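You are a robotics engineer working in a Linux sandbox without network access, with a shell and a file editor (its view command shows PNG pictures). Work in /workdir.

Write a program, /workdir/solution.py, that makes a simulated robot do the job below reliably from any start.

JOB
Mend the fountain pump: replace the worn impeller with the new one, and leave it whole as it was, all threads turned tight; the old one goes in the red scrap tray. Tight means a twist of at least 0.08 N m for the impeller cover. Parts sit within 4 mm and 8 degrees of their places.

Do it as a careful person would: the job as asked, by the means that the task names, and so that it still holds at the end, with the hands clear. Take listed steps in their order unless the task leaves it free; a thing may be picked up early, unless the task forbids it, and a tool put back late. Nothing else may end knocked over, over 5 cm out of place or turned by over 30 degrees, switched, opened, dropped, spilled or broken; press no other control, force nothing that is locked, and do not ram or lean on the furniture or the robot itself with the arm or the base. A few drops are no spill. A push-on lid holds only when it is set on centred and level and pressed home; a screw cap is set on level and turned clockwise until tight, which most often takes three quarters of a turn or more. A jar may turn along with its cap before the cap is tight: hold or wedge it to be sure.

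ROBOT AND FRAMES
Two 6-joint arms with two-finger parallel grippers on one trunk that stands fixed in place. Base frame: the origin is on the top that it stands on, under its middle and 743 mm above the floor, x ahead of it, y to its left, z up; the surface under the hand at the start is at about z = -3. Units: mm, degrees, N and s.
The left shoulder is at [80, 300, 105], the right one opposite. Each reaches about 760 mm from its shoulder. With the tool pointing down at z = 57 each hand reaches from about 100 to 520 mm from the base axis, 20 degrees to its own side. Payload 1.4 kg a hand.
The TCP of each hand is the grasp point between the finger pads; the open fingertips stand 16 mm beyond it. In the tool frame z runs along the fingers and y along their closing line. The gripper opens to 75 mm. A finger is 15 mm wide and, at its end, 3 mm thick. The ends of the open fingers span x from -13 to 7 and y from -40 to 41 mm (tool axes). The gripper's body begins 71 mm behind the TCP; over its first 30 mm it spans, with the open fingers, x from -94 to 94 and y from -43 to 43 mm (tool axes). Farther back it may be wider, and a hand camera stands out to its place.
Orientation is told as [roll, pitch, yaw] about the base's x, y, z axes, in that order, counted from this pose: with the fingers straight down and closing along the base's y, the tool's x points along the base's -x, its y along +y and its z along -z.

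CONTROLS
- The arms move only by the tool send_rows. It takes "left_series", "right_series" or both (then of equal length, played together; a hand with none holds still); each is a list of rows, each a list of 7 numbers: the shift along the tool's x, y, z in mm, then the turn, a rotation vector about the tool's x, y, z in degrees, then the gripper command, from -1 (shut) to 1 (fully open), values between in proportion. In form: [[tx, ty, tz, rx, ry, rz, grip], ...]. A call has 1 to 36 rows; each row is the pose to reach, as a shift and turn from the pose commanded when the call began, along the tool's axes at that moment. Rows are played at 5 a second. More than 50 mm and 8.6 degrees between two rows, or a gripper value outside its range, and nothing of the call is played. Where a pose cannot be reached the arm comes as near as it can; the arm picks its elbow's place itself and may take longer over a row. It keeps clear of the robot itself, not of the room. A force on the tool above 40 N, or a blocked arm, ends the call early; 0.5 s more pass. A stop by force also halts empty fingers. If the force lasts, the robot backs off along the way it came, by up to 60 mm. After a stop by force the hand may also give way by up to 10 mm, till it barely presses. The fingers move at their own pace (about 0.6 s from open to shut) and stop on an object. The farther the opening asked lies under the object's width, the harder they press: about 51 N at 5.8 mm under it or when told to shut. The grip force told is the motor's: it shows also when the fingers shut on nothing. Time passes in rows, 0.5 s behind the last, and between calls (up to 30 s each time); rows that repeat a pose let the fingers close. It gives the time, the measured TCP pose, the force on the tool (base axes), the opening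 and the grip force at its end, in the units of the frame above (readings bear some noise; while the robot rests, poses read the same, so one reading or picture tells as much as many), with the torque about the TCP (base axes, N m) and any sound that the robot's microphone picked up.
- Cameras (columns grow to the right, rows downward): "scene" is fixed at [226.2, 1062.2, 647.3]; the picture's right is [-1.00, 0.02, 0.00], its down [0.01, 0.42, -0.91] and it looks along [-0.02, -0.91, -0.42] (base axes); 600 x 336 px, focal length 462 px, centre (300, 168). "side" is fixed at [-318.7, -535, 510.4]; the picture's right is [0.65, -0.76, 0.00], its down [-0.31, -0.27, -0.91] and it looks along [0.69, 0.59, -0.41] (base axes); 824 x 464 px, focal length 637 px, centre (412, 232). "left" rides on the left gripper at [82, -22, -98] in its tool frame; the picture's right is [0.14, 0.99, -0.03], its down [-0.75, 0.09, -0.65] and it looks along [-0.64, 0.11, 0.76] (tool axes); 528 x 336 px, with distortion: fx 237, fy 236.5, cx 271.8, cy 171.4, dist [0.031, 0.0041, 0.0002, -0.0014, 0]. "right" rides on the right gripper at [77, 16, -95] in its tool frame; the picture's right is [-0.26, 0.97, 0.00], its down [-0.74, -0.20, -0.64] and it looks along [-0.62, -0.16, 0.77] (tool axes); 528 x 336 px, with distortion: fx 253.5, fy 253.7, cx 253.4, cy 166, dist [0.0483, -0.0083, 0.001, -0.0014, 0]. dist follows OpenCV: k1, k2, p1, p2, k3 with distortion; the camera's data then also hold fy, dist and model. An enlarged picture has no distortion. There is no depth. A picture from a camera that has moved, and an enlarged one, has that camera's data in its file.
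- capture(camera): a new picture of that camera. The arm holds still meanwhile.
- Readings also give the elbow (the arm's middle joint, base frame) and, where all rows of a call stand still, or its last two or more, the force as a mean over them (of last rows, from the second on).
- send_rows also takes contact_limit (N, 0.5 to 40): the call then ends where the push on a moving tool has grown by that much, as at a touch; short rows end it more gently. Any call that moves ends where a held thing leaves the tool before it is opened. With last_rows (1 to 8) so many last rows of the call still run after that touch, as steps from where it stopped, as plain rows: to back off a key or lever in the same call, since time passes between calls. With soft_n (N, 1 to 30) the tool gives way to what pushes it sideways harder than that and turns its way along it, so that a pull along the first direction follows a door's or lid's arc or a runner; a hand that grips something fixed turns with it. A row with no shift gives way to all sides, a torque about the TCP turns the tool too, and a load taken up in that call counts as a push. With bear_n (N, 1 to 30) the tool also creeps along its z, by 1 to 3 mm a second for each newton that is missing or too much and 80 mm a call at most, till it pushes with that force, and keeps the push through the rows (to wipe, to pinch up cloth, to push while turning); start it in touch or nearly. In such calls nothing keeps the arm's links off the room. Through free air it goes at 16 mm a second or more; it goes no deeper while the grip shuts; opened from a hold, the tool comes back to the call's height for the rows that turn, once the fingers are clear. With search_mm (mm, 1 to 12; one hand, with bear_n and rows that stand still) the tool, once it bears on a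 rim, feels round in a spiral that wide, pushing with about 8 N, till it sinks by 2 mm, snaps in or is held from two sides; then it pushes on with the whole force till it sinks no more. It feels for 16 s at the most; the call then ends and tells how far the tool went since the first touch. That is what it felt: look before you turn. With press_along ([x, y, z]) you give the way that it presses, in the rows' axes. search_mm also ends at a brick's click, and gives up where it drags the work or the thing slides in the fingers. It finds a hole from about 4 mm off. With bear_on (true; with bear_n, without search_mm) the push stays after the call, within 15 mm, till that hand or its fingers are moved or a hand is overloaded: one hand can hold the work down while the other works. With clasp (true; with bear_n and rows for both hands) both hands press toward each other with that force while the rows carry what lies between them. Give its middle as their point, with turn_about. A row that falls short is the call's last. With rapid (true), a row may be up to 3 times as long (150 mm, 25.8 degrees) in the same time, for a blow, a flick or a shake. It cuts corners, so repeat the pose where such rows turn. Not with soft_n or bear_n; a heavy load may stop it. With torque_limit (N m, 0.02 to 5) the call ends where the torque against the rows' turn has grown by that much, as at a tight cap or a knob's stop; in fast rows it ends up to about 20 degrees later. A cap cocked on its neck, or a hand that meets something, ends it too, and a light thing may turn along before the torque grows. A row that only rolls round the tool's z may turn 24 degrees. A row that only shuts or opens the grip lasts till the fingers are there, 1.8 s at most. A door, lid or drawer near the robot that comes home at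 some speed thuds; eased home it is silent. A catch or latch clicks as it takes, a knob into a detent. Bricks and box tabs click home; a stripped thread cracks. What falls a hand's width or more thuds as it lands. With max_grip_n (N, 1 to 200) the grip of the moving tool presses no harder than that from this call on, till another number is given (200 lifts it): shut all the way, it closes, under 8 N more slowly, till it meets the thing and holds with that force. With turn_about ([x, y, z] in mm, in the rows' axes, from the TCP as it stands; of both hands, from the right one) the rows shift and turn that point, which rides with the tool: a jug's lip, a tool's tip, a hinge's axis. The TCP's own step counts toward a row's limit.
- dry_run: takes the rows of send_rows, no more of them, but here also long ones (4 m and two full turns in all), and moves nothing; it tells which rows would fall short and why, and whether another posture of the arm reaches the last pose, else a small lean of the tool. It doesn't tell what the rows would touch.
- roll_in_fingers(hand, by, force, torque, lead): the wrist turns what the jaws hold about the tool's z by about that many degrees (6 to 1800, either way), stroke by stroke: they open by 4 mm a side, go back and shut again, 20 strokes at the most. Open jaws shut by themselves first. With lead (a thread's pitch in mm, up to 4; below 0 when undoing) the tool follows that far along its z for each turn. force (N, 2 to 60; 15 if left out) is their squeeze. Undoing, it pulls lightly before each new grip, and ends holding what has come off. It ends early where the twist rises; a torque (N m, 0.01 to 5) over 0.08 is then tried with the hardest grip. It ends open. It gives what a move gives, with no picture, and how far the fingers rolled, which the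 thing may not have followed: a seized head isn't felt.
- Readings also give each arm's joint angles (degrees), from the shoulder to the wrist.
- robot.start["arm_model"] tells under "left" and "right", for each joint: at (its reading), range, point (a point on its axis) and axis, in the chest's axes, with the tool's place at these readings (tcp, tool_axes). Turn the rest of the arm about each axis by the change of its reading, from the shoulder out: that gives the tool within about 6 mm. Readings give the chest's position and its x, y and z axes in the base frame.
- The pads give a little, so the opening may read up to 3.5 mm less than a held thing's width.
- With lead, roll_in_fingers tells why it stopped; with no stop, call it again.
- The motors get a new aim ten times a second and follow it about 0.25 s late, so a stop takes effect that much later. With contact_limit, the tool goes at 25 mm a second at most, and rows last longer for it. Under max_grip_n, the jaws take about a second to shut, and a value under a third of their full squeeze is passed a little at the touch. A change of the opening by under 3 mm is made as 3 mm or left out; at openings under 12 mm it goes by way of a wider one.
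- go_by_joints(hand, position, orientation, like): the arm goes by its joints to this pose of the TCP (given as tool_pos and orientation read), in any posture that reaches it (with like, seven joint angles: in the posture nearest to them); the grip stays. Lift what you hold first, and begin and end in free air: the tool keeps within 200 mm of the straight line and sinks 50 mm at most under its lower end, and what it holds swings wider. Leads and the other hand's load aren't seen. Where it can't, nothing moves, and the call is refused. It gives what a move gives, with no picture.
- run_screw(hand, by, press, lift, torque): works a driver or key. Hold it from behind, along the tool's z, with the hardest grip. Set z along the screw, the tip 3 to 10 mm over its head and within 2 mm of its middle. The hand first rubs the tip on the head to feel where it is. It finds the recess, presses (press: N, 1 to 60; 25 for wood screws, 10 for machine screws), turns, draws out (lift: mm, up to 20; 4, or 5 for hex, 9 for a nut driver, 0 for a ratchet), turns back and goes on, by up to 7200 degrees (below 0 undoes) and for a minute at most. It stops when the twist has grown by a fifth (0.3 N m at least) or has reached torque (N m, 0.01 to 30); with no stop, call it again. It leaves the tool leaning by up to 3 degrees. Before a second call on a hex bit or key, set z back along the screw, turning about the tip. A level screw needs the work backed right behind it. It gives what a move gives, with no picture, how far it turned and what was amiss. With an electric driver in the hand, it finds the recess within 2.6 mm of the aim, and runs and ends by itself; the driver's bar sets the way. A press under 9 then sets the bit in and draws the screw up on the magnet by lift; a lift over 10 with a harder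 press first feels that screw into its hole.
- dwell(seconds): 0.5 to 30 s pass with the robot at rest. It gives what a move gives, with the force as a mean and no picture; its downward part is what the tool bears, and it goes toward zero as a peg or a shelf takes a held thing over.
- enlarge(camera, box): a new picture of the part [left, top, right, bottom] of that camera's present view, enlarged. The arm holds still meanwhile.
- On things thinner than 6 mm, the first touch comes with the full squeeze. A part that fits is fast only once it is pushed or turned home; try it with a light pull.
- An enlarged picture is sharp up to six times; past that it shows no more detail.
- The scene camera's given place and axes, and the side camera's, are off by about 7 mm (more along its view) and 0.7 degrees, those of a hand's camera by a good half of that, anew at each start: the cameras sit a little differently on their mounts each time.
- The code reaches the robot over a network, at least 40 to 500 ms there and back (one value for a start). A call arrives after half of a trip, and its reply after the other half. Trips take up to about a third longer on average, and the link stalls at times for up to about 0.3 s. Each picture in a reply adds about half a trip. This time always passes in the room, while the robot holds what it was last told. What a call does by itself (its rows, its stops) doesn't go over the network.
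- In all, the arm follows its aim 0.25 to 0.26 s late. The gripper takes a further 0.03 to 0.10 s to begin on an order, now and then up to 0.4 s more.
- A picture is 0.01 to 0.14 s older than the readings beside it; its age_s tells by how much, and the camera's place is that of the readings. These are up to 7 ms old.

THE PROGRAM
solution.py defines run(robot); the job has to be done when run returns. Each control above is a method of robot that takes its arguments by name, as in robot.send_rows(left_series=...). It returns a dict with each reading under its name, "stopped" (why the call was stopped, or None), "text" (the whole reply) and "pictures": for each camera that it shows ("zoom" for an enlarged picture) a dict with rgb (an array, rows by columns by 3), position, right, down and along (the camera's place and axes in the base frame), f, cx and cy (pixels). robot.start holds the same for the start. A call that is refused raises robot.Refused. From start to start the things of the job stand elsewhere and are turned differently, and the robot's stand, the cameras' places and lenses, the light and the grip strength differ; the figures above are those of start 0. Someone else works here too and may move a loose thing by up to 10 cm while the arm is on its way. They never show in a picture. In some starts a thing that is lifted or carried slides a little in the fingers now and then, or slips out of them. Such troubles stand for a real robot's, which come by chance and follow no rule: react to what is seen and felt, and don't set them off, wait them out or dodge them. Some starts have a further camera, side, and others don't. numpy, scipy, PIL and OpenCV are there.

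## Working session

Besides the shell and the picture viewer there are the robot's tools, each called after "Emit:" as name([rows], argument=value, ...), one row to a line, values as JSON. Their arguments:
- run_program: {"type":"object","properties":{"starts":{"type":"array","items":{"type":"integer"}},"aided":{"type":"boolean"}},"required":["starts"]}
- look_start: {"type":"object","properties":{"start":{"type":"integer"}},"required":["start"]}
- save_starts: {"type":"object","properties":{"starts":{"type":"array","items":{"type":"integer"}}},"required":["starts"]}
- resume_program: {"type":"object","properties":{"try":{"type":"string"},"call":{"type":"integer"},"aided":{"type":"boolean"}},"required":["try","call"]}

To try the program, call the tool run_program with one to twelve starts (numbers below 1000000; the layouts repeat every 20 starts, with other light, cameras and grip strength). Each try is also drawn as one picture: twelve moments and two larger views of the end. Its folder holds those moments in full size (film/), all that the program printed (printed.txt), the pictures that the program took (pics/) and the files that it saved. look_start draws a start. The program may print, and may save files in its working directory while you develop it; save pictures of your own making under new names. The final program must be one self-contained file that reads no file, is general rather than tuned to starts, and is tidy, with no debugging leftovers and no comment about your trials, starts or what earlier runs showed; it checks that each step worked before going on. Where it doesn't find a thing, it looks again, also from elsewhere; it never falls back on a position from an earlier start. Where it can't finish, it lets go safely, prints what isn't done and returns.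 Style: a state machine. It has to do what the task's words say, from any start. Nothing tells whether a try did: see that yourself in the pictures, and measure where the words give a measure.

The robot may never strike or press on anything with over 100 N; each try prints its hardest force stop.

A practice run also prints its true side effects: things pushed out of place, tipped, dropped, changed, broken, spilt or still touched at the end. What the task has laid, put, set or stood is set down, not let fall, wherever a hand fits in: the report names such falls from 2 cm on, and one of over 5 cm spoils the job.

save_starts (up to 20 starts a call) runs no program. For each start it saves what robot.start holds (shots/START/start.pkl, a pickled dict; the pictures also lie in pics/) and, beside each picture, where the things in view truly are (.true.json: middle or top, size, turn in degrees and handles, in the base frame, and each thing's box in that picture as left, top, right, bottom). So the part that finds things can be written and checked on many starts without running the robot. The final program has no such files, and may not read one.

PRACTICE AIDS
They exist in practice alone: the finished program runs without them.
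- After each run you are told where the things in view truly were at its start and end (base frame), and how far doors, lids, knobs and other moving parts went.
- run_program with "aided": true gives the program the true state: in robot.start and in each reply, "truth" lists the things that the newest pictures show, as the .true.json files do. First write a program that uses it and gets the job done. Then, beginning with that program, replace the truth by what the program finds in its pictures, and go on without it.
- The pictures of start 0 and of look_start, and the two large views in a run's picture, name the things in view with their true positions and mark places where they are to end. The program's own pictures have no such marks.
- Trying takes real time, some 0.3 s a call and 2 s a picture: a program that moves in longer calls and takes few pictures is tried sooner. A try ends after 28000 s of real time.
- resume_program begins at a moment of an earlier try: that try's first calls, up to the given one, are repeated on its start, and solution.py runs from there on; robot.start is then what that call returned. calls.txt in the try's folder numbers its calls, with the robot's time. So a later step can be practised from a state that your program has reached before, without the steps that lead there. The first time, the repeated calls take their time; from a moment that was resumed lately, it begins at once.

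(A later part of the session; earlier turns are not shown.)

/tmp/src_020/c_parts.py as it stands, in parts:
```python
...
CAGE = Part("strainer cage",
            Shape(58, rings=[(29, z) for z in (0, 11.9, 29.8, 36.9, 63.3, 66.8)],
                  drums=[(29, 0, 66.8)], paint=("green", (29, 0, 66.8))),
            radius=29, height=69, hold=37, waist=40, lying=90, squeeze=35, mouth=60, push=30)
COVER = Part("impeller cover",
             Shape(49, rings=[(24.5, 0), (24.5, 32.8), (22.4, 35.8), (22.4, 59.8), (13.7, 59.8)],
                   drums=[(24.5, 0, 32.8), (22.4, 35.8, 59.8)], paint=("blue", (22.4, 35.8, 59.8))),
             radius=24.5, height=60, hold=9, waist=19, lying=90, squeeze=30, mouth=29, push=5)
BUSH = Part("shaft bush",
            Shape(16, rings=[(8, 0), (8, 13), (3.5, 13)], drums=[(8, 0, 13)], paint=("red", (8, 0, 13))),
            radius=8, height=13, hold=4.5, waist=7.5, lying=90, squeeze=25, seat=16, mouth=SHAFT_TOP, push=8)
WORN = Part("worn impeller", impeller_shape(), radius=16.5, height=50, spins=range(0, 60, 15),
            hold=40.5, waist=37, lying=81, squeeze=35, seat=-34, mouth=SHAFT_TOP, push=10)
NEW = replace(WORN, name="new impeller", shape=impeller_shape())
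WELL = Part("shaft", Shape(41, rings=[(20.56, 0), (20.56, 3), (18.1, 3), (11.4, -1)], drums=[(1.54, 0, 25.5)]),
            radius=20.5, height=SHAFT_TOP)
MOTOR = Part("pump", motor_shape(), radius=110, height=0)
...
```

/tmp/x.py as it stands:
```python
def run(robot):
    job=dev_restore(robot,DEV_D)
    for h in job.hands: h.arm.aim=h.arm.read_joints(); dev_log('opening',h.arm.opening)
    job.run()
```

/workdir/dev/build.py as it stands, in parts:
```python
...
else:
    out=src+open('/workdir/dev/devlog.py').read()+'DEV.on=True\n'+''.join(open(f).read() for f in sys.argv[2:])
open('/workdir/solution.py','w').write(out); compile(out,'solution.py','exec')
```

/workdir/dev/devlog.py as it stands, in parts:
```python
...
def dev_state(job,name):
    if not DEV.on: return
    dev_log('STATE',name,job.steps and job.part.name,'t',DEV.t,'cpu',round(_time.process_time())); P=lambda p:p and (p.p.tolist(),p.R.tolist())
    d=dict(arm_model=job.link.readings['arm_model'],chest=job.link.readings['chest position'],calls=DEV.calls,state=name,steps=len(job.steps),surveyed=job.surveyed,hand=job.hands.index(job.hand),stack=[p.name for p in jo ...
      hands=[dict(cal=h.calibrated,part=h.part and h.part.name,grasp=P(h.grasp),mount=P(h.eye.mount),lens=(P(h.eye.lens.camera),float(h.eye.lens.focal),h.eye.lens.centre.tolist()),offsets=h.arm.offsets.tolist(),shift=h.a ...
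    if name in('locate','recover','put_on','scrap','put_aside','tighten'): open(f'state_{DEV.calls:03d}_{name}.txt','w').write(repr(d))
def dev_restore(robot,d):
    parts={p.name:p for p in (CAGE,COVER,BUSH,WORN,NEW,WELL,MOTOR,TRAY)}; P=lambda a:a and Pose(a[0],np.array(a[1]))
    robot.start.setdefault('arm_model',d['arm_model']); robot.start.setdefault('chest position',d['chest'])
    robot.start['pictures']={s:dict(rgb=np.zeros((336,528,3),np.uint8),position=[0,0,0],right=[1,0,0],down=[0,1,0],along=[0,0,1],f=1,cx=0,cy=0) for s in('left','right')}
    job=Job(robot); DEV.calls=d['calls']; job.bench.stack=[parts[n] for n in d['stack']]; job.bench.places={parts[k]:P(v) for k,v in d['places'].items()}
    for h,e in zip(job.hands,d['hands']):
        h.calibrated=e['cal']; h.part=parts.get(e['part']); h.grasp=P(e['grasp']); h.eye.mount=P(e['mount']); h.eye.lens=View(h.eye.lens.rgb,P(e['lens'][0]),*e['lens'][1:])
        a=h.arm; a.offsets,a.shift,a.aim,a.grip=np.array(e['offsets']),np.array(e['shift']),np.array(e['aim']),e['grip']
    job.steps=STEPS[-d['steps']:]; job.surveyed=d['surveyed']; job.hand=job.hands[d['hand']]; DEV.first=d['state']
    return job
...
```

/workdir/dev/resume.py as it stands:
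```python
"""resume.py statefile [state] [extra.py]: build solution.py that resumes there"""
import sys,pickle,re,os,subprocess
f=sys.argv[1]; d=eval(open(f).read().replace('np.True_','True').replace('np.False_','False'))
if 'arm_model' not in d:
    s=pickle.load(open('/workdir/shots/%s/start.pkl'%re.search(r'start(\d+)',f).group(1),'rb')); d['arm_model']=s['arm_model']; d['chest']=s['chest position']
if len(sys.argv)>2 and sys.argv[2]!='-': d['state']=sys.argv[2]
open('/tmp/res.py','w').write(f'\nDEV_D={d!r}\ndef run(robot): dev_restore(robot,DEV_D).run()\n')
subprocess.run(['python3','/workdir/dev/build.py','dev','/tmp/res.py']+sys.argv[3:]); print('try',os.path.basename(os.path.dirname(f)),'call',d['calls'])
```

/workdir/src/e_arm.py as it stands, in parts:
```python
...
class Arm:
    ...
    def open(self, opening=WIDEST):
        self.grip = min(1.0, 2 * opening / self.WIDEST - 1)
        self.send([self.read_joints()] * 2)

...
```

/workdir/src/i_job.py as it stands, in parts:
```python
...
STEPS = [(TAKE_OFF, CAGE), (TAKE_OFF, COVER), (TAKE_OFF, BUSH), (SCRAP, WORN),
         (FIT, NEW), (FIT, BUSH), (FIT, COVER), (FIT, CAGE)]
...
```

```bash
cd /workdir && cat src/a_head.py src/e_arm.py src/f_eye.py src/g_bench.py
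```

```text
"""Replace the worn impeller of the fountain pump.

The pump is a stack on one upright shaft: impeller, bush, screw cover (which
carries the foam ring) and push-on strainer cage.  The arms are soft and lie
off their readings, so each part, and each part in the fingers, is measured in
the hand's own camera by fitting a model of its edges.  Units: mm and degrees.
"""
from contextlib import suppress
from dataclasses import dataclass, field, replace
from functools import cached_property
from itertools import product

import cv2
import numpy as np
from scipy.optimize import least_squares
from scipy.spatial import ConvexHull
from scipy.spatial.transform import Rotation

# ---------------------------------------------------------------- geometry

UP = np.array([0.0, 0.0, 1.0])
FINGERS_DOWN = np.diag([-1.0, 1.0, -1.0])


def norm(v):
    return np.linalg.norm(v, axis=-1)


def unit(v):
    return v / norm(v)[..., None]


def turn(vector):
    """The rotation matrix of a rotation vector."""
    return cv2.Rodrigues(np.radians(np.asarray(vector, float)))[0]


def turn_vector(matrix):
    return Rotation.from_matrix(matrix).as_rotvec(degrees=True)


def angle_between(a, b):
    return np.degrees(np.arctan2(norm(np.cross(a, b)), a @ b))


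def swing(a, b):
    """The shortest rotation that takes direction a to direction b."""
    axis = np.cross(a, b)
    return turn(axis / max(norm(axis), 1e-12) * angle_between(a, b))


def heading(v):
    return np.degrees(np.arctan2(v[1], v[0]))


def wrap(angle, period=360):
    return (angle + period / 2) % period - period / 2


def spaced(points, gap, count):
    """The first few points that keep a gap from one another."""
    kept = []
    for point in points:
        if all(norm(point - other) > gap for other in kept):
            kept.append(point)
        if len(kept) == count:
            break
    return kept


@dataclass
class Pose:
    p: np.ndarray
    R: np.ndarray = field(default_factory=lambda: np.eye(3))

    def __post_init__(self):
        self.p = np.asarray(self.p, float)

    def __matmul__(self, other):
        return Pose(self.at(other.p), self.R @ other.R)

    @property
    def axis(self):
        return self.R[:, 2]

    @property
    def tilt(self):
        return angle_between(self.axis, UP)

    @property
    def upright(self):
        return self.tilt < 15

    @property
    def levelled(self):
        return Pose(self.p, turn(UP * heading(self.R[:, 0])))

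    @property
    def inverse(self):
        return Pose(-self.R.T @ self.p, self.R.T)

    def at(self, points):
        return np.asarray(points, float) @ self.R.T + self.p

    def shifted(self, shift):
        return Pose(self.p + shift, self.R)

    def raised(self, height):
        return self.shifted(height * self.axis)

    def turned(self, rotation, about):
        return Pose(about + rotation @ (self.p - about), rotation @ self.R)


# -------------------------------------------------------------------- arms

class Setback(Exception):
    """A step did not work."""


class Link:
    """The robot's controls and its newest readings."""

    def __init__(self, robot):
        self.robot, self.readings = robot, dict(robot.start)

    def call(self, control, **arguments):
        try:
            reply = getattr(self.robot, control)(**arguments)
        except self.robot.Refused as refusal:
            raise Setback(f"{control} was refused: {refusal}") from refusal
        self.readings.update(reply)
        dev_reply(control, arguments, reply)  #DEV
        return reply


class Chain:
    """The kinematics of an arm's six moving joints."""

    JOINTS = [0, 1, 3, 4, 5, 6]
    # Balls (x, y, z, radius) round the camera and the gripper, grown by the upper arm's half thickness.
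    BALLS = np.array([(80, 20, -95, 48), (80, -20, -95, 48), (-30, 29, -78, 80), (-30, -29, -78, 80)])

    def __init__(self, model, chest):
        self.home, self.limits, pivots, axes = (
            np.array(model[key], float)[self.JOINTS] for key in ("at", "range", "point", "axis"))
        self.pivots, self.axes = pivots + chest, unit(axes)
        tool_axes = Rotation.from_matrix(np.transpose(model["tool_axes"])).as_matrix()
        self.tool = Pose(np.add(model["tcp"], chest), tool_axes)

    def links(self, q):
        link, links = Pose(np.zeros(3)), []
        for pivot, axis, angle in zip(self.pivots, self.axes, q - self.home):
            rotation = turn(axis * angle)
            link = link @ Pose(pivot - rotation @ pivot, rotation)
            links.append(link)
        return links

    def forward(self, q):
        return self.links(q)[-1] @ self.tool

    def room(self, q):
        """The gap between the hand and its own upper arm and shoulder."""
        links = self.links(q)
        balls, shoulder = (links[-1] @ self.tool).at(self.BALLS[:, :3]), links[0].at(self.pivots[1])
        gaps = []
        for end, thicker in ((links[1].at(self.pivots[2]), 0), (self.pivots[0] * [1, 1, 0], 20)):
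            limb = end - shoulder
            along = np.clip((balls - shoulder) @ limb / (limb @ limb), 0, 1)
            gaps.append(norm(balls - shoulder - np.outer(along, limb)) - self.BALLS[:, 3] - thicker)
        return np.min(gaps)

    def slopes(self, q, point=(0, 0, 0)):
        """The tool's pose, and the shift and turn of a point on it for a degree of each joint."""
        links = self.links(q)
        pose = links[-1] @ self.tool
        axes = np.array([link.R @ axis for link, axis in zip(links, self.axes)])
        pivots = np.array([link.at(pivot) for link, pivot in zip(links, self.pivots)])
        return pose, np.c_[np.radians(np.cross(axes, pose.at(point) - pivots)), axes].T

    def solve(self, goal, near=None, margin=0.0):
        """Joint angles for a pose, or None if it is out of reach."""
        q = np.array(self.home if near is None else near)
        if near is None:
            bearing = heading(goal.p - self.pivots[0])
            q[0] = bearing * self.axes[0, 2]
            q[5] = wrap(heading(goal.R[:, 1]) - 90 - bearing) * self.axes[5, 2]
        for _ in range(30):
            pose, slopes = self.slopes(q)
            error = np.r_[goal.p - pose.p, turn_vector(goal.R @ pose.R.T)]
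            if abs(error).max() < 1e-3:
                inside = (q > self.limits[:, 0] + margin) & (q < self.limits[:, 1] - margin)
                return q if inside.all() else None
            step = np.linalg.solve(slopes.T @ slopes + 1e-4 * np.eye(6), slopes.T @ error)
            q += step * min(1, 20 / abs(step).max())
        return None


class Arm:
    """Moves one arm in the work frame, which is upright and has z = 0 on the table."""

    FRICTION = np.array([0.3, 0.9, 0.75, 0.68, 0.65, 0.52])     # lag of each moving joint
    STIFFNESS = np.array([1.4, 1.4, 1.4, 0.175, 0.175, 0.175])  # N m for a degree of lag
    WIDEST = 75

    def __init__(self, link, side):
        self.link, self.side = link, side
        self.chain = Chain(link.readings["arm_model"][side], np.array(link.readings["chest position"]))
        self.offsets = np.zeros(6)  # true joint angles less their readings
        self.shift = np.zeros(3)    # from the base frame to the work frame
        self.aim = self.read_joints()
        self.grip = 1.0

    def reading(self, name):
        return self.link.readings[f"{self.side}_{name}"]

    def read_pose(self):
        tilt = Rotation.from_euler("xyz", self.reading("orientation"), degrees=True)
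        return Pose(self.reading("tool_pos"), tilt.as_matrix() @ FINGERS_DOWN)

    def read_joints(self):
        angles = np.array(self.reading("joint angles"), float)[Chain.JOINTS]
        finer = self.chain.solve(self.read_pose(), angles, margin=-20)
        return angles if finer is None else finer

    @property
    def joints(self):
        return self.read_joints() + self.offsets

    @property
    def pose(self):
        return self.forward(self.joints)

    @property
    def opening(self):
        return self.reading("grip_width")

    @property
    def foot(self):
        return (self.chain.pivots[0] + self.shift) * [1, 1, 0]

    def forward(self, q):
        return self.chain.forward(q).shifted(self.shift)

    def solve(self, pose, near=None, margin=3.0):
        q = self.chain.solve(pose.shifted(-self.shift), near, margin=-20)
        if q is None or q[2] < 25 or self.chain.room(q - self.offsets) < 3 * margin:
            return None
        low, high = self.chain.limits.T + self.offsets
        return q if ((q > low + margin) & (q < high - margin)).all() else None

    def stance(self, point, lean, yaw=0):
        """The hand with its fingertips at a point, pointing outward by lean, then turned by yaw."""
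        R = turn(UP * (heading(point - self.foot) + yaw)) @ turn([0, -lean, 0]) @ FINGERS_DOWN
        return Pose(point - R @ TIP, R)

    def send(self, aims, **options):
        """Play motor aims as rows. Returns the text of the replies."""
        poses = [self.chain.forward(self.aim)]
        for last, aim in zip([self.aim, *aims], aims):
            stride = poses[-1].inverse @ self.chain.forward(aim)
            count = 1 + int(max(norm(stride.p) / 42, norm(turn_vector(stride.R)) / 7.8))
            poses += [self.chain.forward(q) for q in np.linspace(last, aim, count + 1)[1:]]
        text = ""
        for first in range(0, len(poses) - 1, 36):
            steps = [poses[first].inverse @ pose for pose in poses[first + 1:first + 37]]
            rows = [np.r_[step.p, turn_vector(step.R), self.grip].tolist() for step in steps]
            reply = self.link.call("send_rows", **{f"{self.side}_series": rows}, **options)
            if reply["stopped"]:
                self.aim = self.read_joints()
                raise Setback(f"the {self.side} arm was stopped: {reply['stopped']}")
            text += reply["text"]
        self.aim = np.array(aims[-1])
        return text

    def follow(self, path, force=(0, 0, 0), free=True):
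        """Go along a path of joint angles, leading each joint by its friction, and ease off there.

        force is borne on the work on the way. Moves through free air also show
        how far the motors' aim has strayed from the one reckoned here.
        """
        start = last = self.joints
        lead, aims = np.zeros(6), []
        for q in path:
            moving = abs(q - last) > 0.04
            lead = np.where(moving, np.sign(q - last) * self.FRICTION, lead)
            last = np.where(moving, q, last)
            torques = np.degrees(np.asarray(force) @ self.chain.slopes(q, TIP)[1][:3]) / 1000
            aims.append(q - self.offsets + lead + torques / self.STIFFNESS)
        if not free:
            return self.send(aims + aims[-1:])
        text = self.send(aims + 2 * aims[-1:] + [aims[-1] - lead])
        missed = self.joints - path[-1]
        self.aim += (abs(path[-1] - start) > 0.04) * (missed - 0.7 * np.clip(missed, -1.2, 1.2))
        dev_log("    missed", missed, level=2)  #DEV
        if "out of reach" in text and abs(missed).max() > 2:
            raise Setback(f"the {self.side} arm fell short of its aim")
        return text

    def ease(self):
        """Stop pushing: aim where the arm is."""
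        self.send([self.read_joints()])

    def path(self, poses):
        path = [self.joints]
        for pose in poses:
            path.append(self.solve(pose, path[-1], margin=0.5))
            if path[-1] is None:
                raise Setback(f"the {self.side} hand cannot reach {pose.p.round()}")
        return path[1:]

    def line(self, goal, step=12.0, **options):
        start = self.pose
        twist = turn_vector(goal.R @ start.R.T)
        count = 1 + int(max(norm(goal.p - start.p) / step, norm(twist) / 5))
        poses = [Pose(start.p + t * (goal.p - start.p), turn(t * twist) @ start.R)
                 for t in np.linspace(0, 1, count + 1)[1:]]
        return self.follow(self.path(poses), **options)

    def settle(self, point, target, across, height):
        """Bring a point of the hand onto a close target, by the shoulder and the smooth wrist."""
        for _ in range(8):
            q, used = self.joints, [1, 3, 4]
            slopes = self.chain.slopes(q, point)[1][:3, used]
            step = np.linalg.solve(slopes, target - self.forward(q).at(point))
            needed = abs(step) * norm(slopes.T) > (height, across, across)
            dev_log("   settle", target - self.forward(q).at(point), level=2)  #DEV
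            if not needed.any():
                break
            q[used] += np.clip(step * needed, -4, 4)
            self.follow([q])

    def open(self, opening=WIDEST):
        self.grip = min(1.0, 2 * opening / self.WIDEST - 1)
        self.send([self.read_joints()] * 2)

    def shut(self, force):
        self.grip = -1.0
        self.send([self.aim] * 2, max_grip_n=force)


class Eye:
    """The camera on a hand."""

    def __init__(self, arm):
        self.arm = arm
        self.lens = View.of(arm.link.readings["pictures"][arm.side])
        self.lens.camera = arm.read_pose().inverse @ self.lens.camera
        self.mount = Pose(np.zeros(3))  # from the camera's given place on the hand to its true one

    def snap(self, centre=None, radius=None):
        """A picture around a point of the tool's frame, or the whole view, in that frame as given."""
        box = np.r_[0, 0, self.lens.size]
        if centre is not None:
            half = np.minimum(max(radius * self.lens.scale_at(centre), 25), self.lens.size / 2)
            middle = np.clip(self.lens.project(centre), half, self.lens.size - half)
            box = np.r_[np.ceil(middle - half), np.floor(middle + half)]
        reply = self.arm.link.call("enlarge", camera=self.arm.side, box=box.tolist())
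        view = View.of(reply["pictures"]["zoom"])
        view.camera = self.arm.read_pose().inverse @ view.camera
        return view

    def placed(self, snap, hand, screens=()):
        """That picture in the work frame. The fingers and the screens (shape, pose) block the view."""
        camera = hand @ self.mount @ snap.camera
        screens = [(Shape(30, blocks=finger_corners(self.arm.opening)), hand), *screens]
        return View(snap.rgb, camera, snap.focal, snap.centre, screens)

    def look(self, centre=None, radius=None, screens=()):
        snap = self.snap(None if centre is None else self.arm.pose.inverse.at(centre), radius)
        return self.placed(snap, self.arm.pose, screens)

    def find_fingers(self):
        """Where the camera sees the point that the readings call the TCP."""
        snap = self.snap(np.zeros(3), 38)
        fit = snap.locate(finger_edges(self.arm.opening), Pose(np.zeros(3)), reach=9, tilt=0.5, rise=6)
        return fit.pose.p if fit.quality > 0.5 else None

    def calibrate(self, sightings, fingers, anchor):
        """Set joint offsets, mount and shift so that all sightings agree on one upright thing.

        A sighting is the joint readings and the thing's pose in the tool's frame as given.
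        """
        spread = np.repeat([1, 2.5, 0.6, 3, 30], 3)

        def adopt(x):
            self.arm.offsets, self.arm.shift = x[:6].copy(), x[12:].copy()
            self.mount = Pose(x[9:12]) @ Pose(np.zeros(3)).turned(turn(x[6:9]), self.lens.camera.p)

        def misfit(x):
            adopt(x)
            errors = []
            for q, seen in sightings:
                pose = self.arm.forward(q + self.arm.offsets) @ self.mount @ seen
                error = np.r_[(pose.p - anchor) / 0.7, np.degrees(pose.axis[:2]) / 0.25]
                errors.append(error / (1 + error @ error / 15) ** 0.25)
            if fingers is not None:
                errors.append(self.mount.at(fingers) / 0.6)
            return np.concatenate([*errors, x / spread])

        best = least_squares(misfit, np.zeros(15), x_scale=spread, xtol=1e-4, ftol=1e-4)
        adopt(best.x)
        dev_log("  calibrated", self.arm.side, best.x, norm(best.fun[:5 * len(sightings)].reshape(-1, 5)), best.fun[-18:-15])  #DEV


# ------------------------------------------------------------------- bench

class Bench:
    """What is known of the things on the table."""

    # The robot's mast and the feet of its arms, as drums (centre, radius, top).
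    FIXTURES = [((0, 0), 58, 80), ((0, 0), 38, 135), ((-30, 0), 38, 220), ((-70, 0), 45, 400),
                *(((60, y), 55, 70) for y in (-370, -300, -230, 230, 300, 370))]

    def __init__(self):
        self.places = {}
        self.stack = [MOTOR, WELL, WORN, BUSH, COVER, CAGE]     # what shares the shaft's axis
        self.spins = {}     # how each part was turned on its seat

    def seat(self, part):
        return Pose([*self.places[MOTOR].p[:2], DECK + part.seat], self.spins.get(part, np.eye(3)))

    def mouth(self, part):
        return self.seat(MOTOR).at([0, 0, part.mouth])

    def in_tray(self, point):
        return (abs(self.places[TRAY].inverse.at(point)) < (55, 40, 15)).all()

    def on_shaft(self, pose):
        return pose.upright and norm((pose.p - self.places[MOTOR].p)[:2]) < 7

    def is_loose(self, part):
        return part not in (*self.stack, TRAY, LEAFLET)

    def note(self, part, pose):
        """Take a sighting of a part. One part of the pump tells where the others are."""
        self.places[part] = pose.levelled if pose.upright else pose
        if part in self.stack:
            self.spins.setdefault(NEW if part is WORN else part, self.places[part].R)
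            for other in self.stack:
                R = self.places[other].R if other in self.places else np.eye(3)
                self.places[other] = Pose([*pose.p[:2], DECK + other.seat], R)

    def take(self, part):
        self.places.pop(part, None)
        if part in self.stack:
            self.stack.remove(part)

    def obstacles(self, skip=()):
        """Upright drums (centre, radius, top) that cover the things."""
        drums = list(self.FIXTURES)
        for part, pose in self.places.items():
            if part in skip:
                continue
            if part is LEAFLET:
                drums += [(pose.at([x + 50, y, 0])[:2], 60, min(1.75 * x + 55, part.height))
                          for x in range(0, 121, 40) for y in range(-165, 166, 55)]
                continue
            if part is MOTOR:
                centres, radius = box_corners(range(-18, 91, 27), (-21, 21), [0]), 26
                drums.append((pose.at(NOZZLE)[:2], 15, pose.at(NOZZLE)[2]))
            elif part is TRAY:
                centres, radius = box_corners((-40, 0, 40), (-25, 25), [0]), 33
            else:
                centres, radius = np.outer([0.2, 0.8], part.height * UP), part.radius
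            drums += [(centre[:2], radius, part.span(pose)[1]) for centre in pose.at(centres)]
        return drums

    def clearance(self, points, skip=(), floor=0):
        """The least gap between the points and the table or a thing on it."""
        centres, radii, tops = (np.array(column)[:, None] for column in zip(*self.obstacles(skip)))
        gaps = np.maximum(norm(points[:, :2] - centres) - radii, points[:, 2] - tops)
        return min(gaps.min(), points[:, 2].min() - floor)

    def screens(self, part):
        """The things that may hide a part."""
        return [(other.shape, pose) for other, pose in self.places.items()
                if other not in (part, TRAY, WELL)]

    def surfaces(self, part, fallen):
        """The tiles that a missing part may be on, surface by surface."""
        if part in self.stack:
            near = norm((TILES - self.places[part].p)[:, :2]) < 140 if part in self.places else ...
            return [TILES[near] + (DECK + part.seat) * UP]
        if part is LEAFLET:
            return [TILES[(TILES[:, 0] > self.places[MOTOR].p[0]) & (abs(TILES[:, 1]) < 360)] + 2 * UP]
        if not fallen:
            return [TILES]
        deck = self.places[MOTOR].at(box_corners((-13, 37, 87), (-20, 20), [0]))
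        tray = self.places[TRAY].at(box_corners((-25, 25), (-20, 20), [TRAY_FLOOR]))
        return [TILES, tray, deck] if part is WORN else [TILES, deck]

    def is_taken(self, pose, part):
        """Whether a sighting of a loose part lies where another one is known to be."""
        middle = pose.at([0, 0, part.height / 2])
        return self.is_loose(part) and any(
            norm(place.at([0, 0, other.height / 2]) - middle) < 0.7 * (part.radius + other.radius)
            for other, place in self.places.items() if other.lying and other is not part)

    def free_spots(self, part, feet):
        """Places to set a part down that the arms which stand at the feet all reach; the best first."""
        spots = box_corners(range(150, 401 if LEAFLET in self.places else 301, 10), range(-400, 441, 10), [0])
        reaches = np.array([norm(spots - foot) for foot in feet])
        near, far = reaches.min(0), reaches.max(0)
        room = np.min([norm(spots[:, :2] - centre) - radius for centre, radius, _ in self.obstacles()], axis=0)
        cost = (norm(spots - self.places[MOTOR].p) / 10 + abs(far - 280) / 8 + np.maximum(far - 360, 0)
                + np.maximum(abs(spots) - (300, 380, 0), 0).sum(1) / 2 - np.minimum(room, 115))
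        free = (near > 195) & (far < 430) & (room > part.radius + 22)
        return spots[free][np.argsort(cost[free])]
```

```bash
cd /workdir && cat src/b_shape.py src/c_parts.py src/d_view.py
```

```text
# ------------------------------------------------------------- edge models

class Shape:
    """The edges of a thing, in its own frame with z along its axis.

    rings: (radius, z) circles; drums: (radius, z0, z1) solid cylinders;
    lines: pairs of points; blocks: corners of convex solids that hide edges;
    paint: a colour's name and the drum that has that colour.
    """

    def __init__(self, width, rings=(), drums=(), lines=(), blocks=(), paint=None, period=0):
        self.width, self.rings, self.drums, self.lines = width, rings, drums, list(lines)
        self.paint, self.period = paint, period
        self.blocks = [np.unique(ConvexHull(b).equations.round(6), axis=0) for b in blocks]

    def hides(self, points, eye, margin=-0.15):
        """Which of the points lie behind a solid, seen from the eye."""
        sight = eye - points + 1e-9
        hidden = np.zeros(len(points), bool)
        flat, run = points[:, :2], sight[:, :2]
        nearest = -(flat * run).sum(1) / (run ** 2).sum(1)
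        for radius, z0, z1 in self.drums:
            ends = (np.array([[z0 - margin], [z1 + margin]]) - points[:, 2]) / sight[:, 2]
            enter, leave = np.maximum(ends.min(0), 0), np.minimum(ends.max(0), 1)
            passing = norm(flat + np.clip(nearest, enter, leave)[:, None] * run)
            hidden |= (leave > enter) & (passing < radius + margin)
        for planes in self.blocks:
            rate = sight @ planes[:, :3].T
            crossing = (margin - points @ planes[:, :3].T - planes[:, 3]) / rate
            hidden |= np.where(rate < 0, crossing, 0).max(1) < np.where(rate > 0, crossing, 1).min(1)
        return hidden

    def outline(self, eye, step):
        """Points on the edges that the eye sees, their tangents and edge numbers."""
        points, tangents, lines = [], [], []
        for radius, z in self.rings:
            a = np.linspace(0, 2 * np.pi, max(8, int(2 * np.pi * radius / step)), endpoint=False)
            points.append(np.c_[radius * np.cos(a), radius * np.sin(a), np.full_like(a, z)])
            tangents.append(np.c_[-np.sin(a), np.cos(a), 0 * a])
        for radius, z0, z1 in self.drums:
            half = np.arccos(min(1, radius / (norm(eye[:2]) + 1e-9)))
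            for a in np.arctan2(eye[1], eye[0]) + np.array([half, -half]):
                x, y = radius * np.cos(a), radius * np.sin(a)
                lines.append(((x, y, z0), (x, y, z1)))
        for start, end in np.array(lines + self.lines, float):
            count = max(1, round(norm(end - start) / step))
            points.append(start + (np.arange(count)[:, None] + 0.5) / count * (end - start))
            tangents.append(np.tile(unit(end - start), (count, 1)))
        numbers = np.repeat(np.arange(len(points)), [len(p) for p in points])
        points, tangents = np.vstack(points), np.vstack(tangents)
        seen = ~self.hides(points, eye)
        return points[seen], tangents[seen], numbers[seen]

    def paint_points(self):
        radius, z0, z1 = self.paint[1]
        a = np.arange(16) * np.pi / 8
        z = np.where(np.arange(16) % 2, 0.8 * z0 + 0.2 * z1, z1)
        return np.c_[0.8 * radius * np.cos(a), 0.8 * radius * np.sin(a), z]


def box_corners(xs, ys, zs):
    return np.array([(x, y, z) for x in xs for y in ys for z in zs], float)


# ------------------------------------------------------------------- parts

DECK = 66           # height of the pump's top over the table
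SHAFT_TOP = 27      # height of the shaft's point over the deck
LEAD = 3            # pitch of the cover's thread
TRAY_FLOOR = 4      # height of the tray's floor over the table
NOZZLE = np.array([87, 0, 29.7])    # top of the outlet, in the pump's frame
TIP = np.array([1.0, 0.0, 16.0])    # between the fingertips, in the tool's frame


def finger_edges(opening):
    lines, blocks = [], []
    for side in (1, -1):
        a, b, c, d, e, f, g, h = [(x, side * (opening / 2 + y), z) for x, y, z in (
            (6.5, 0, 16), (-4.5, 0, 16), (6.5, 3.2, 15), (6.5, 6.5, -6),
            (-23.3, 0, -6), (6.5, 0, -6), (-23.3, 6.5, -6), (-4.5, 3.2, 15))]
        lines += [(a, b), (b, e), (c, d), (a, c)]
        blocks.append([a, b, c, d, e, f, g, h])
    return Shape(30, lines=lines, blocks=blocks)


def finger_corners(opening):
    return [np.array([(x, side * (opening / 2 + y), z)
                      for z, back, thick in ((16, -4.5, 3), (-6, -24, 7), (-52, -94, 18), (-70, -94, 22))
                      for x in (6.5, back) for y in (0, thick)]) for side in (1, -1)]


def impeller_shape():
    """Its last 24 edges are those of the six vanes, four to a vane."""
    lines, blocks = [], []
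    for angle in range(0, 360, 60):
        vane = Pose(np.zeros(3), turn(UP * angle))
        for y in (0.96, -0.96):
            lines += [vane.at([(5, y, 50), (16.5, y, 50)]), vane.at([(16.5, y, 38), (16.5, y, 50)])]
        blocks.append(vane.at(box_corners((0, 16.5), (-0.96, 0.96), (38, 50))))
    return Shape(33, rings=[(10.56, 0), (16.55, 35.5), (16.55, 38), (1.95, 50)],
                 drums=[(10.56, 0, 31), (16.55, 35.5, 38)], lines=lines, blocks=blocks, period=60)


def level_edges(x0, x1, y, z, corner=8):
    """The straight parts of a level rectangle with round corners."""
    return ([((x0 + corner, side, z), (x1 - corner, side, z)) for side in (y, -y)]
            + [((x, corner - y, z), (x, y - corner, z)) for x in (x0, x1)])


def motor_shape():
    """Its origin is where the shaft leaves the deck; x points to the nozzle."""
    nozzle = [NOZZLE + 14.5 * turn(UP * angle)[0] for angle in range(0, 361, 30)]
    posts = [((x, y, -55), (x, y, -7)) for x in (-36.8, 108.8) for y in (-39.7, 39.7)]
    return Shape(110, lines=level_edges(-38.3, 110.3, 41, -2.7) + level_edges(-38.3, 110.3, 41, -59.6)
                 + posts + list(zip(nozzle, nozzle[1:])),
                 blocks=[box_corners((-36.8, 108.8), (-39.7, 39.7), (-59.6, -2.7))], period=360)


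def tray_shape():
    return Shape(110, lines=level_edges(-65, 65, 50, 28) + level_edges(-62.3, 62.3, 47.3, 28)
                 + level_edges(-65, 65, 50, 1), blocks=[box_corners((-65, 65), (-50, 50), (0, 28))],
                 paint=("red", (50, 28, 28)), period=180)


def leaflet_shape():
    """The sheet's border and its printed frames. Its origin is the middle of its lower edge; it leans back along x."""
    sheet = Pose(np.zeros(3), turn([0, 30, 0]))
    lines = [[(0, y, 7), (0, y, 272)] for y in (-210, -102.5, 0, 102.5, 210)]
    lines += [[(0, -205, z), (0, 205, z)] for z in (1, 7, 139, 272)]
    return Shape(50, lines=sheet.at(lines), blocks=[sheet.at(box_corners((0, 3), (-210, 210), (0, 300)))])


@dataclass(eq=False)
class Part:
    name: str
    shape: Shape
    radius: float
    height: float
    spins: range = range(1)     # turns about its axis in which it is looked for
    hold: float = 0     # height of the fingertips over its foot
    waist: float = 0    # where along its axis it is gripped when it has fallen over
    lying: float = 0    # its tilt when it lies on its side
    squeeze: float = 0  # grip force, N
    seat: float = 0     # height of its foot over the deck when it is fitted
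    mouth: float = 0    # height over the deck at which its foot first meets the pump
    push: float = 0     # force that takes it home, N

    def span(self, pose):
        """The heights of its lowest and highest points."""
        heights = [pose.at([0, 0, z])[2] + side * radius * norm(pose.axis[:2])
                   for radius, z in (*self.shape.rings, (0, 0), (0, self.height)) for side in (1, -1)]
        return min(heights), max(heights)

    def footing(self, pose):
        """The point under its waist on the level surface that it would rest on."""
        return np.r_[pose.at([0, 0, self.waist])[:2], self.span(pose)[0]]

    def resting(self, tilt, bearing):
        """Its pose with its footing at the origin and its top tipped toward a bearing."""
        R = turn(UP * bearing) @ turn([0, tilt, 0])
        return Pose(-self.footing(Pose(np.zeros(3), R)), R)

    def attitudes(self, fallen):
        """The ways in which it may stand and, if it may have fallen, those in which it may lie."""
        standing = [self.resting(0, spin) for spin in self.spins]
        lying = [self.resting(self.lying, bearing) for bearing in range(0, 360, 15)]
        lying += [self.resting(180, spin) for spin in self.spins if self.height > 2 * self.radius]
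        return [standing, lying] if fallen else [standing]


CAGE = Part("strainer cage",
            Shape(58, rings=[(29, z) for z in (0, 11.9, 29.8, 36.9, 63.3, 66.8)],
                  drums=[(29, 0, 66.8)], paint=("green", (29, 0, 66.8))),
            radius=29, height=69, hold=37, waist=40, lying=90, squeeze=35, mouth=60, push=30)
COVER = Part("impeller cover",
             Shape(49, rings=[(24.5, 0), (24.5, 32.8), (22.4, 35.8), (22.4, 59.8), (13.7, 59.8)],
                   drums=[(24.5, 0, 32.8), (22.4, 35.8, 59.8)], paint=("blue", (22.4, 35.8, 59.8))),
             radius=24.5, height=60, hold=9, waist=19, lying=90, squeeze=30, mouth=29, push=5)
BUSH = Part("shaft bush",
            Shape(16, rings=[(8, 0), (8, 13), (3.5, 13)], drums=[(8, 0, 13)], paint=("red", (8, 0, 13))),
            radius=8, height=13, hold=4.5, waist=7.5, lying=90, squeeze=25, seat=16, mouth=SHAFT_TOP, push=8)
WORN = Part("worn impeller", impeller_shape(), radius=16.5, height=50, spins=range(0, 60, 15),
            hold=40.5, waist=37, lying=81, squeeze=35, seat=-34, mouth=SHAFT_TOP, push=10)
NEW = replace(WORN, name="new impeller", shape=impeller_shape())
WELL = Part("shaft", Shape(41, rings=[(20.56, 0), (20.56, 3), (18.1, 3), (11.4, -1)], drums=[(1.54, 0, 25.5)]),
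            radius=20.5, height=SHAFT_TOP)
MOTOR = Part("pump", motor_shape(), radius=110, height=0)
TRAY = Part("scrap tray", tray_shape(), radius=80, height=28, spins=range(0, 180, 15))
LEAFLET = Part("leaflet", leaflet_shape(), radius=210, height=262, spins=range(-27, 28, 3))
PATCH = Part("table", Shape(80, rings=[(radius, 0) for radius in range(4, 41, 6)]), radius=40, height=0)
for _p in (CAGE, COVER, BUSH, WORN, NEW, WELL, MOTOR, TRAY, LEAFLET): _p.shape.name = _p.name.split()[0 if _p in (WORN, NEW) else -1]  #DEV


# ------------------------------------------------------------------ vision

# Ranges of log(green / red) and log(green / blue) for each colour.
COLOURS = {
    "green": ((0.24, 3.0), (0.0, 3.0)),
    "blue": ((0.3, 3.0), (-3.0, -0.15)),
    "red": ((-3.0, -0.45), (-3.0, 3.0)),
}
DIRECTIONS = 12
TILE = 50
TILES = np.array([(x, y, 0.0) for x in range(75, 590, TILE) for y in range(-500, 501, TILE)])


def facing(gradients, x, y):
    """The share of the change in colour that goes along a direction."""
    xx, xy, yy = gradients
    return (x * x * xx + 2 * x * y * xy + y * y * yy) / (xx + yy)


@dataclass
class Fit:
    pose: Pose
    quality: float      # the share of the model's edges that the picture shows
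    shown: np.ndarray   # that share, edge by edge


def best_of(fits):
    return max(fits, key=lambda fit: fit.quality, default=None)


class View:
    """A picture without distortion, with its camera."""

    def __init__(self, rgb, camera, focal, centre, screens=()):
        self.rgb, self.camera, self.focal, self.centre = rgb, camera, focal, np.asarray(centre)
        self.screens = screens
        self.size = np.array(rgb.shape[1::-1])
        self.smaller = {}

    @classmethod
    def of(cls, picture):
        axes = np.array([picture["right"], picture["down"], picture["along"]]).T
        camera = Pose(picture["position"], Rotation.from_matrix(axes).as_matrix())
        return cls(picture["rgb"], camera, picture["f"], (picture["cx"] - 0.5, picture["cy"] - 0.5))

    def reduced(self, scale):
        scale = 2 ** (round(3 * np.log2(scale)) / 3)
        if scale < 1 and scale not in self.smaller:
            rgb = cv2.resize(self.rgb, None, fx=scale, fy=scale, interpolation=cv2.INTER_AREA)
            centre = (self.centre + 0.5) * scale - 0.5
            self.smaller[scale] = View(rgb, self.camera, self.focal * scale, centre, self.screens)
        return self.smaller.get(scale, self)

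    def blind(self, points):
        """Which of the points lie behind one of the screens, each a shape with its pose."""
        hidden = np.zeros(len(points), bool)
        for shape, pose in self.screens:
            hidden |= shape.hides(pose.inverse.at(points), pose.inverse.at(self.camera.p), margin=1.0)
        return hidden

    def project(self, points):
        local = (points - self.camera.p) @ self.camera.R
        return self.centre + self.focal * local[..., :2] / np.maximum(local[..., 2:], 1)

    def rays(self, pixels):
        flat = (np.asarray(pixels) - self.centre) / self.focal
        return unit(np.concatenate([flat, np.ones_like(flat[..., :1])], -1) @ self.camera.R.T)

    def scale_at(self, point):
        """Pixels per millimetre."""
        return self.focal / max((point - self.camera.p) @ self.camera.axis, 1)

    def contains(self, pixels, margin=2):
        return ((pixels > margin) & (pixels < self.size - 1 - margin)).all(-1)

    @cached_property
    def smooth(self):
        return cv2.GaussianBlur(self.rgb.astype(np.float32), (0, 0), 0.9)

    @cached_property
    def colour_maps(self):
        log = np.log(self.smooth + 6)
        ratios = log[..., 1] - log[..., 0], log[..., 1] - log[..., 2]
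        return {name: np.prod([np.clip(np.minimum(r - low, high - r) / 0.15 + 0.5, 0, 1)
                               for r, (low, high) in zip(ratios, ranges)], axis=0)
                for name, ranges in COLOURS.items()}

    @cached_property
    def gradients(self):
        """The products xx, xy and yy of the relative change in colour at each pixel."""
        level = 8 * (self.smooth.mean(2, keepdims=True) + 25)
        gx, gy = cv2.Sobel(self.smooth, -1, 1, 0) / level, cv2.Sobel(self.smooth, -1, 0, 1) / level
        return np.array([(gx * gx).sum(2) + 1e-9, (gx * gy).sum(2), (gy * gy).sum(2) + 1e-9])

    @cached_property
    def edge_maps(self):
        """For each direction, how clearly an edge runs across it at each pixel, less the clutter around."""
        power = self.gradients[0] + self.gradients[2]
        crest = power / cv2.dilate(power, np.ones((3, 3)))
        strength = np.sqrt(crest) * power / (power + 0.03 ** 2)
        maps = np.array([strength * facing(self.gradients, float(np.cos(a)), float(np.sin(a))) ** 4
                         for a in np.arange(DIRECTIONS) * np.pi / DIRECTIONS])
        return maps - cv2.GaussianBlur(maps.mean(0), (0, 0), 12)

    def edges(self, shape, pose, step):
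        """The model's visible edge points, their pixels, normals there and edge numbers."""
        points, tangents, numbers = shape.outline(pose.inverse.at(self.camera.p), step)
        points = pose.at(points)
        pixels = self.project(points)
        along = unit(self.project(points + 0.1 * tangents @ pose.R.T) - pixels + 1e-9)
        return points, pixels, np.c_[along[:, 1], -along[:, 0]], numbers

    def mean_at(self, maps, layers, places, offsets):
        pixels = self.project(places[:, None] + offsets)
        u, v = np.clip(np.rint(pixels), 0, self.size - 1).astype(int).transpose(2, 0, 1)
        return np.where(self.contains(pixels, 0), maps[layers, v, u], 0.05).mean(1)

    def painted(self, shape, R, places):
        """How well the picture's colour suits the shape at each of the places (0 to 1)."""
        if not shape.paint:
            return np.ones(len(places))
        colour = self.colour_maps[shape.paint[0]][None]
        return np.minimum(self.mean_at(colour, 0, places, shape.paint_points() @ R.T) / 0.6, 1)

    def match(self, shape, R, places):
        """How well the shape, turned by R, suits the picture at each of some close places."""
        middle = places.mean(0)
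        points, _, normals, _ = self.edges(shape, Pose(middle, R), shape.width / 11)
        seen = ~self.blind(points)
        if seen.mean() < 0.3:
            return np.zeros(len(places))
        layers = np.rint(np.arctan2(normals[:, 1], normals[:, 0]) * DIRECTIONS / np.pi).astype(int)
        score = self.mean_at(self.edge_maps, layers[seen] % DIRECTIONS, places, points[seen] - middle)
        return score * self.painted(shape, R, places)

    def nearest_edges(self, pixels, normals, reach):
        """The way along each normal to the likeliest edge, and that edge's weight."""
        ways = np.arange(-reach - 1, reach + 1.01, 0.5)
        spots = pixels[:, None] + ways[:, None] * normals[:, None]
        beside = 1.5 * np.c_[-normals[:, 1], normals[:, 0]][:, None]
        profile = sum(cv2.remap(self.smooth, (spots + k * beside).astype(np.float32), None,
                                cv2.INTER_LINEAR, borderMode=cv2.BORDER_REPLICATE) for k in (-1, 0, 1)) / 3
        slope = norm(profile[:, 2:] - profile[:, :-2])
        before, here, after = slope[:, :-2], slope[:, 1:-1], slope[:, 2:]
        ways, contrast = ways[2:-2], here / (profile[:, 2:-2].mean(2) + 25)
        peaks = (here >= after) & (here > before)
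        merit = peaks * np.minimum(contrast, 0.12) * np.exp(-0.5 * (ways / (0.6 * reach)) ** 2)
        best = np.arange(len(pixels)), merit.argmax(1)
        bend = np.minimum((before - 2 * here + after)[best], -1e-6)
        offsets = ways[best[1]] + 0.25 * (before - after)[best] / bend
        return peaks[best] * offsets, peaks[best] * np.clip((contrast[best] - 0.012) / 0.035, 0, 1)

    def refine(self, shape, pose, prior, spread):
        """Draw the model onto the picture's edges; spread says how far to trust the prior."""
        stiffness = np.diag(np.array(spread, float) ** -2)
        scale = self.scale_at(pose.p)
        widest = max(2.5, shape.width * scale / 25)
        for reach in np.geomspace(widest, 2, 6):
            points, pixels, normals, numbers = self.edges(shape, pose, max(3 / scale, shape.width / 60))
            seen = self.contains(pixels) & ~self.blind(points)
            if seen.mean() < 0.3:
                return Fit(pose, 0.0, np.zeros(numbers.max() + 1))
            points, pixels, normals = points[seen], pixels[seen], normals[seen]
            offsets, clear = self.nearest_edges(pixels, normals, reach)
            local = (points - self.camera.p) @ self.camera.R
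            pull = np.c_[normals, -(normals * local[:, :2]).sum(1) / local[:, 2]]
            pull = self.focal / local[:, 2:] * pull @ self.camera.R.T
            slopes = np.c_[pull, np.radians(np.cross(points - pose.p, pull))]
            strayed = np.r_[pose.p - prior.p, turn_vector(swing(prior.axis, pose.axis))]
            step = np.zeros(6)
            for tolerance in reach * np.array([0.6, 0.45, 0.35, 0.3]):
                weights = clear / (1 + ((offsets - slopes @ step) / tolerance) ** 2) ** 2 / reach ** 2
                step = np.linalg.solve(slopes.T @ (slopes * weights[:, None]) + stiffness,
                                       slopes.T @ (weights * offsets) - stiffness @ strayed)
            pose = Pose(pose.p + step[:3], turn(step[3:]) @ pose.R)
        u, v = np.clip(np.rint(pixels + offsets[:, None] * normals), 0, self.size - 1).astype(int).T
        agree = clear * np.exp(-0.5 * ((offsets - slopes @ step) / 0.8) ** 2)
        agree *= facing(self.gradients[:, v, u], *normals.T) ** 3
        counts = np.bincount(numbers[seen], minlength=numbers.max() + 1)
        shown = np.bincount(numbers[seen], agree, len(counts)) / np.maximum(counts, 1)
        colour = min(1, 2 * self.painted(shape, pose.R, pose.p[None])[0])
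        return Fit(pose, agree.mean() * min(1, seen.mean() / 0.6) * colour, shown)

    def locate(self, shape, guess, reach, tilt=0.5, rise=2.0):
        """Fit the shape within reach of a guess whose axis is good to tilt and its height to rise."""
        coarse = self.reduced(40 / (shape.width * self.scale_at(guess.p)))
        across = 1.3 / coarse.scale_at(guess.p)
        along = min(0.04 * norm(guess.p - self.camera.p), 2 * rise)
        flat = np.arange(-(reach // across), reach // across + 1) * across
        sight = unit(guess.p - self.camera.p)
        places = guess.p + np.stack(np.meshgrid(flat, flat, 0), -1).reshape(-1, 3)
        depths = np.arange(-(2.5 * rise // along), 2.5 * rise // along + 1) * along
        leans = [np.zeros(3)] + [lean * turn(UP * a)[0] for lean in np.arange(3.5, 2 * tilt, 3.5)
                                 for a in np.arange(0, 360, 210 / lean)]
        trials = []
        for lean, spin, depth in product(leans, np.arange(0, shape.period or 1, 10), depths):
            R = guess.R @ turn(lean) @ turn(UP * wrap(spin, shape.period or 1))
            scores = coarse.match(shape, R, places + depth * sight)
            trials.append((scores.max(), Pose(places[scores.argmax()] + depth * sight, R)))
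        trials.sort(key=lambda trial: -trial[0])
        spread = (2 * reach, 2 * reach, rise, tilt, tilt, 10)
        fit = best_of(self.refine(shape, pose, guess, spread) for _, pose in trials[:5])
        nudges = np.array([sight * min(rise, along), *(shape.width / 25 * self.camera.R.T[:2])])
        for _ in range(3):
            last = fit
            poses = [fit.pose.shifted(nudge) for nudge in (*nudges, *-nudges)]
            poses += [fit.pose @ Pose(np.zeros(3), turn(UP * spin)) for spin in (6, -6) if shape.period]
            fit = best_of([fit, *(self.refine(shape, pose, guess, spread) for pose in poses)])
            if fit.quality < max(last.quality + 0.02, 0.25):
                break
        dev_fit(self, shape, guess, fit, (reach, tilt, rise))  #DEV
        return fit

    @cached_property
    def bare_map(self):
        """Where the picture shows plain table (0 or 1)."""
        log = cv2.GaussianBlur(np.log(self.smooth + 6), (0, 0), 1.2)
        plain = cv2.morphologyEx(log, cv2.MORPH_GRADIENT, np.ones((3, 3))).max(2) < 0.07
        pixels = self.project(TILES[~self.blind(TILES)])
        u, v = np.rint(pixels[self.contains(pixels)]).astype(int).T
        if plain[v, u].sum() < 3:
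            return np.zeros(plain.shape)
        unlike = log - np.median(log[v, u][plain[v, u]], axis=0)
        return 1.0 * (plain & (abs(unlike.mean(2)) < 0.35) & (np.ptp(unlike, axis=2) < 0.16))

    def isolated(self, shape, R, places):
        """How much the shape would stand out from bare table at each of the places (0 to 1)."""
        middle = places.mean(0)
        points, pixels, _, _ = self.edges(shape, Pose(middle, R), shape.width / 6)
        centre = points.mean(0)
        rim = points[ConvexHull(pixels).vertices] - centre
        around = self.mean_at(self.bare_map[None], 0, places, centre - middle + rim + 14 * unit(rim))
        within = self.mean_at(self.bare_map[None], 0, places, centre - middle + 0.8 * rim)
        return around * np.minimum((1 - within) / 0.6, 1)

    def scan(self, shape, attitudes, tiles):
        """Likely poses, the best first, of a shape in one of its attitudes on one of the tiles."""
        trials = []
        for tile, attitude in product(tiles[self.contains(self.project(tiles), -15)], attitudes):
            if not 7 < shape.width * self.scale_at(tile) < 500:
                continue
            coarse = self.reduced(28 / (shape.width * self.scale_at(tile)))
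            flat = np.arange(-TILE / 2, TILE / 2, 1.3 / coarse.scale_at(tile))
            places = tile + attitude.p + np.stack(np.meshgrid(flat, flat, 0), -1).reshape(-1, 3)
            likely = (coarse.painted if shape.paint or tile[2] > 1 else self.isolated)(shape, attitude.R, places)
            places, likely = places[likely > 0.4], likely[likely > 0.4]
            if len(places):
                scores = likely * coarse.match(shape, attitude.R, places) * ~self.blind(places + 5 * UP)
                trials.append((scores.max(), Pose(places[scores.argmax()], attitude.R)))
        trials.sort(key=lambda trial: -trial[0])
        DEV.scores = {id(pose): score for score, pose in trials}  #DEV
        return [pose for score, pose in trials if score > 0.07]
```

```bash
cd /workdir && python3 - <<'E'
s=open('dev/devlog.py').read()
s=s.replace("(CAGE,COVER,BUSH,WORN,NEW,WELL,MOTOR,TRAY)}","(CAGE,COVER,BUSH,WORN,NEW,WELL,MOTOR,TRAY,LEAFLET)}")
s=s.replace("stack=[p.name for p in job.bench.stack],","stack=[p.name for p in job.bench.stack],spins={k.name:v.tolist() for k,v in job.bench.spins.items()},takers=len(job.takers),")
s=s.replace("    job.steps=STEPS[-d['steps']:];","    job.bench.spins={parts[k]:np.array(v) for k,v in d.get('spins',{}).items()}; job.takers=job.hands[:d.get('takers',0)]\n    job.steps=STEPS[-d['steps']:];")
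open('dev/devlog.py','w').write(s)
E
cat dev/build.py; python3 dev/resume.py runs/017_start0/state_171_recover.txt - /tmp/x.py
```

```text
"""build.py dev [extra files] | final"""
import sys,glob
src=''.join(open(f).read() for f in sorted(glob.glob('/workdir/src/*.py')))
if sys.argv[1]=='final':
    out=''.join(l for l in src.splitlines(True) if '#DEV' not in l).rstrip('\n')+'\n'
else:
    out=src+open('/workdir/dev/devlog.py').read()+'DEV.on=True\n'+''.join(open(f).read() for f in sys.argv[2:])
open('/workdir/solution.py','w').write(out); compile(out,'solution.py','exec')
try 017_start0 call 171
```

Emit:
resume_program(try="017_start0", call=171)

```text
start 0: the program ran to its end; ended at 777 s after 338 calls; force stops 0; side effects: none; picture: runs/024_start0/film.png
truly, at the start (base frame, mm): new impeller middle [268.0, 194.0, 22.0], turned 147.0 degrees; foam ring middle [240.0, 30.0, 111.0], turned -91.0 degrees; impeller cover middle [240.0, 30.0, 92.0], turned -91.0 degrees; strainer cage middle [240.0, 30.0, 98.0], turned -91.0 degrees; scrap tray middle [264.0, -245.0, 11.0], turned -106.0 degrees; pump leaflet middle [541.0, 85.0, 130.0], turned -89.0 degrees; pump motor middle [240.0, -6.0, 45.0], turned -91.0 degrees
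truly, at the end (base frame, mm): new impeller middle [240.0, 30.0, 54.0], turned 120.0 degrees; foam ring middle [240.0, 30.0, 111.0], turned 167.0 degrees; impeller cover middle [240.0, 30.0, 92.0], turned 167.0 degrees; strainer cage middle [240.0, 30.0, 98.0], turned -91.0 degrees; worn impeller middle [282.0, -237.0, 14.0], turned -51.0 degrees; red scrap tray top [264.0, -245.0, 1.0], turned -106.0 degrees; scrap tray middle [264.0, -245.0, 11.0], turned -106.0 degrees; pump motor middle [240.0, -5.0, 45.0], turned -91.0 degrees; pump leaflet middle [541.0, 85.0, 130.0], turned -89.0 degrees
The pump is mended.
```

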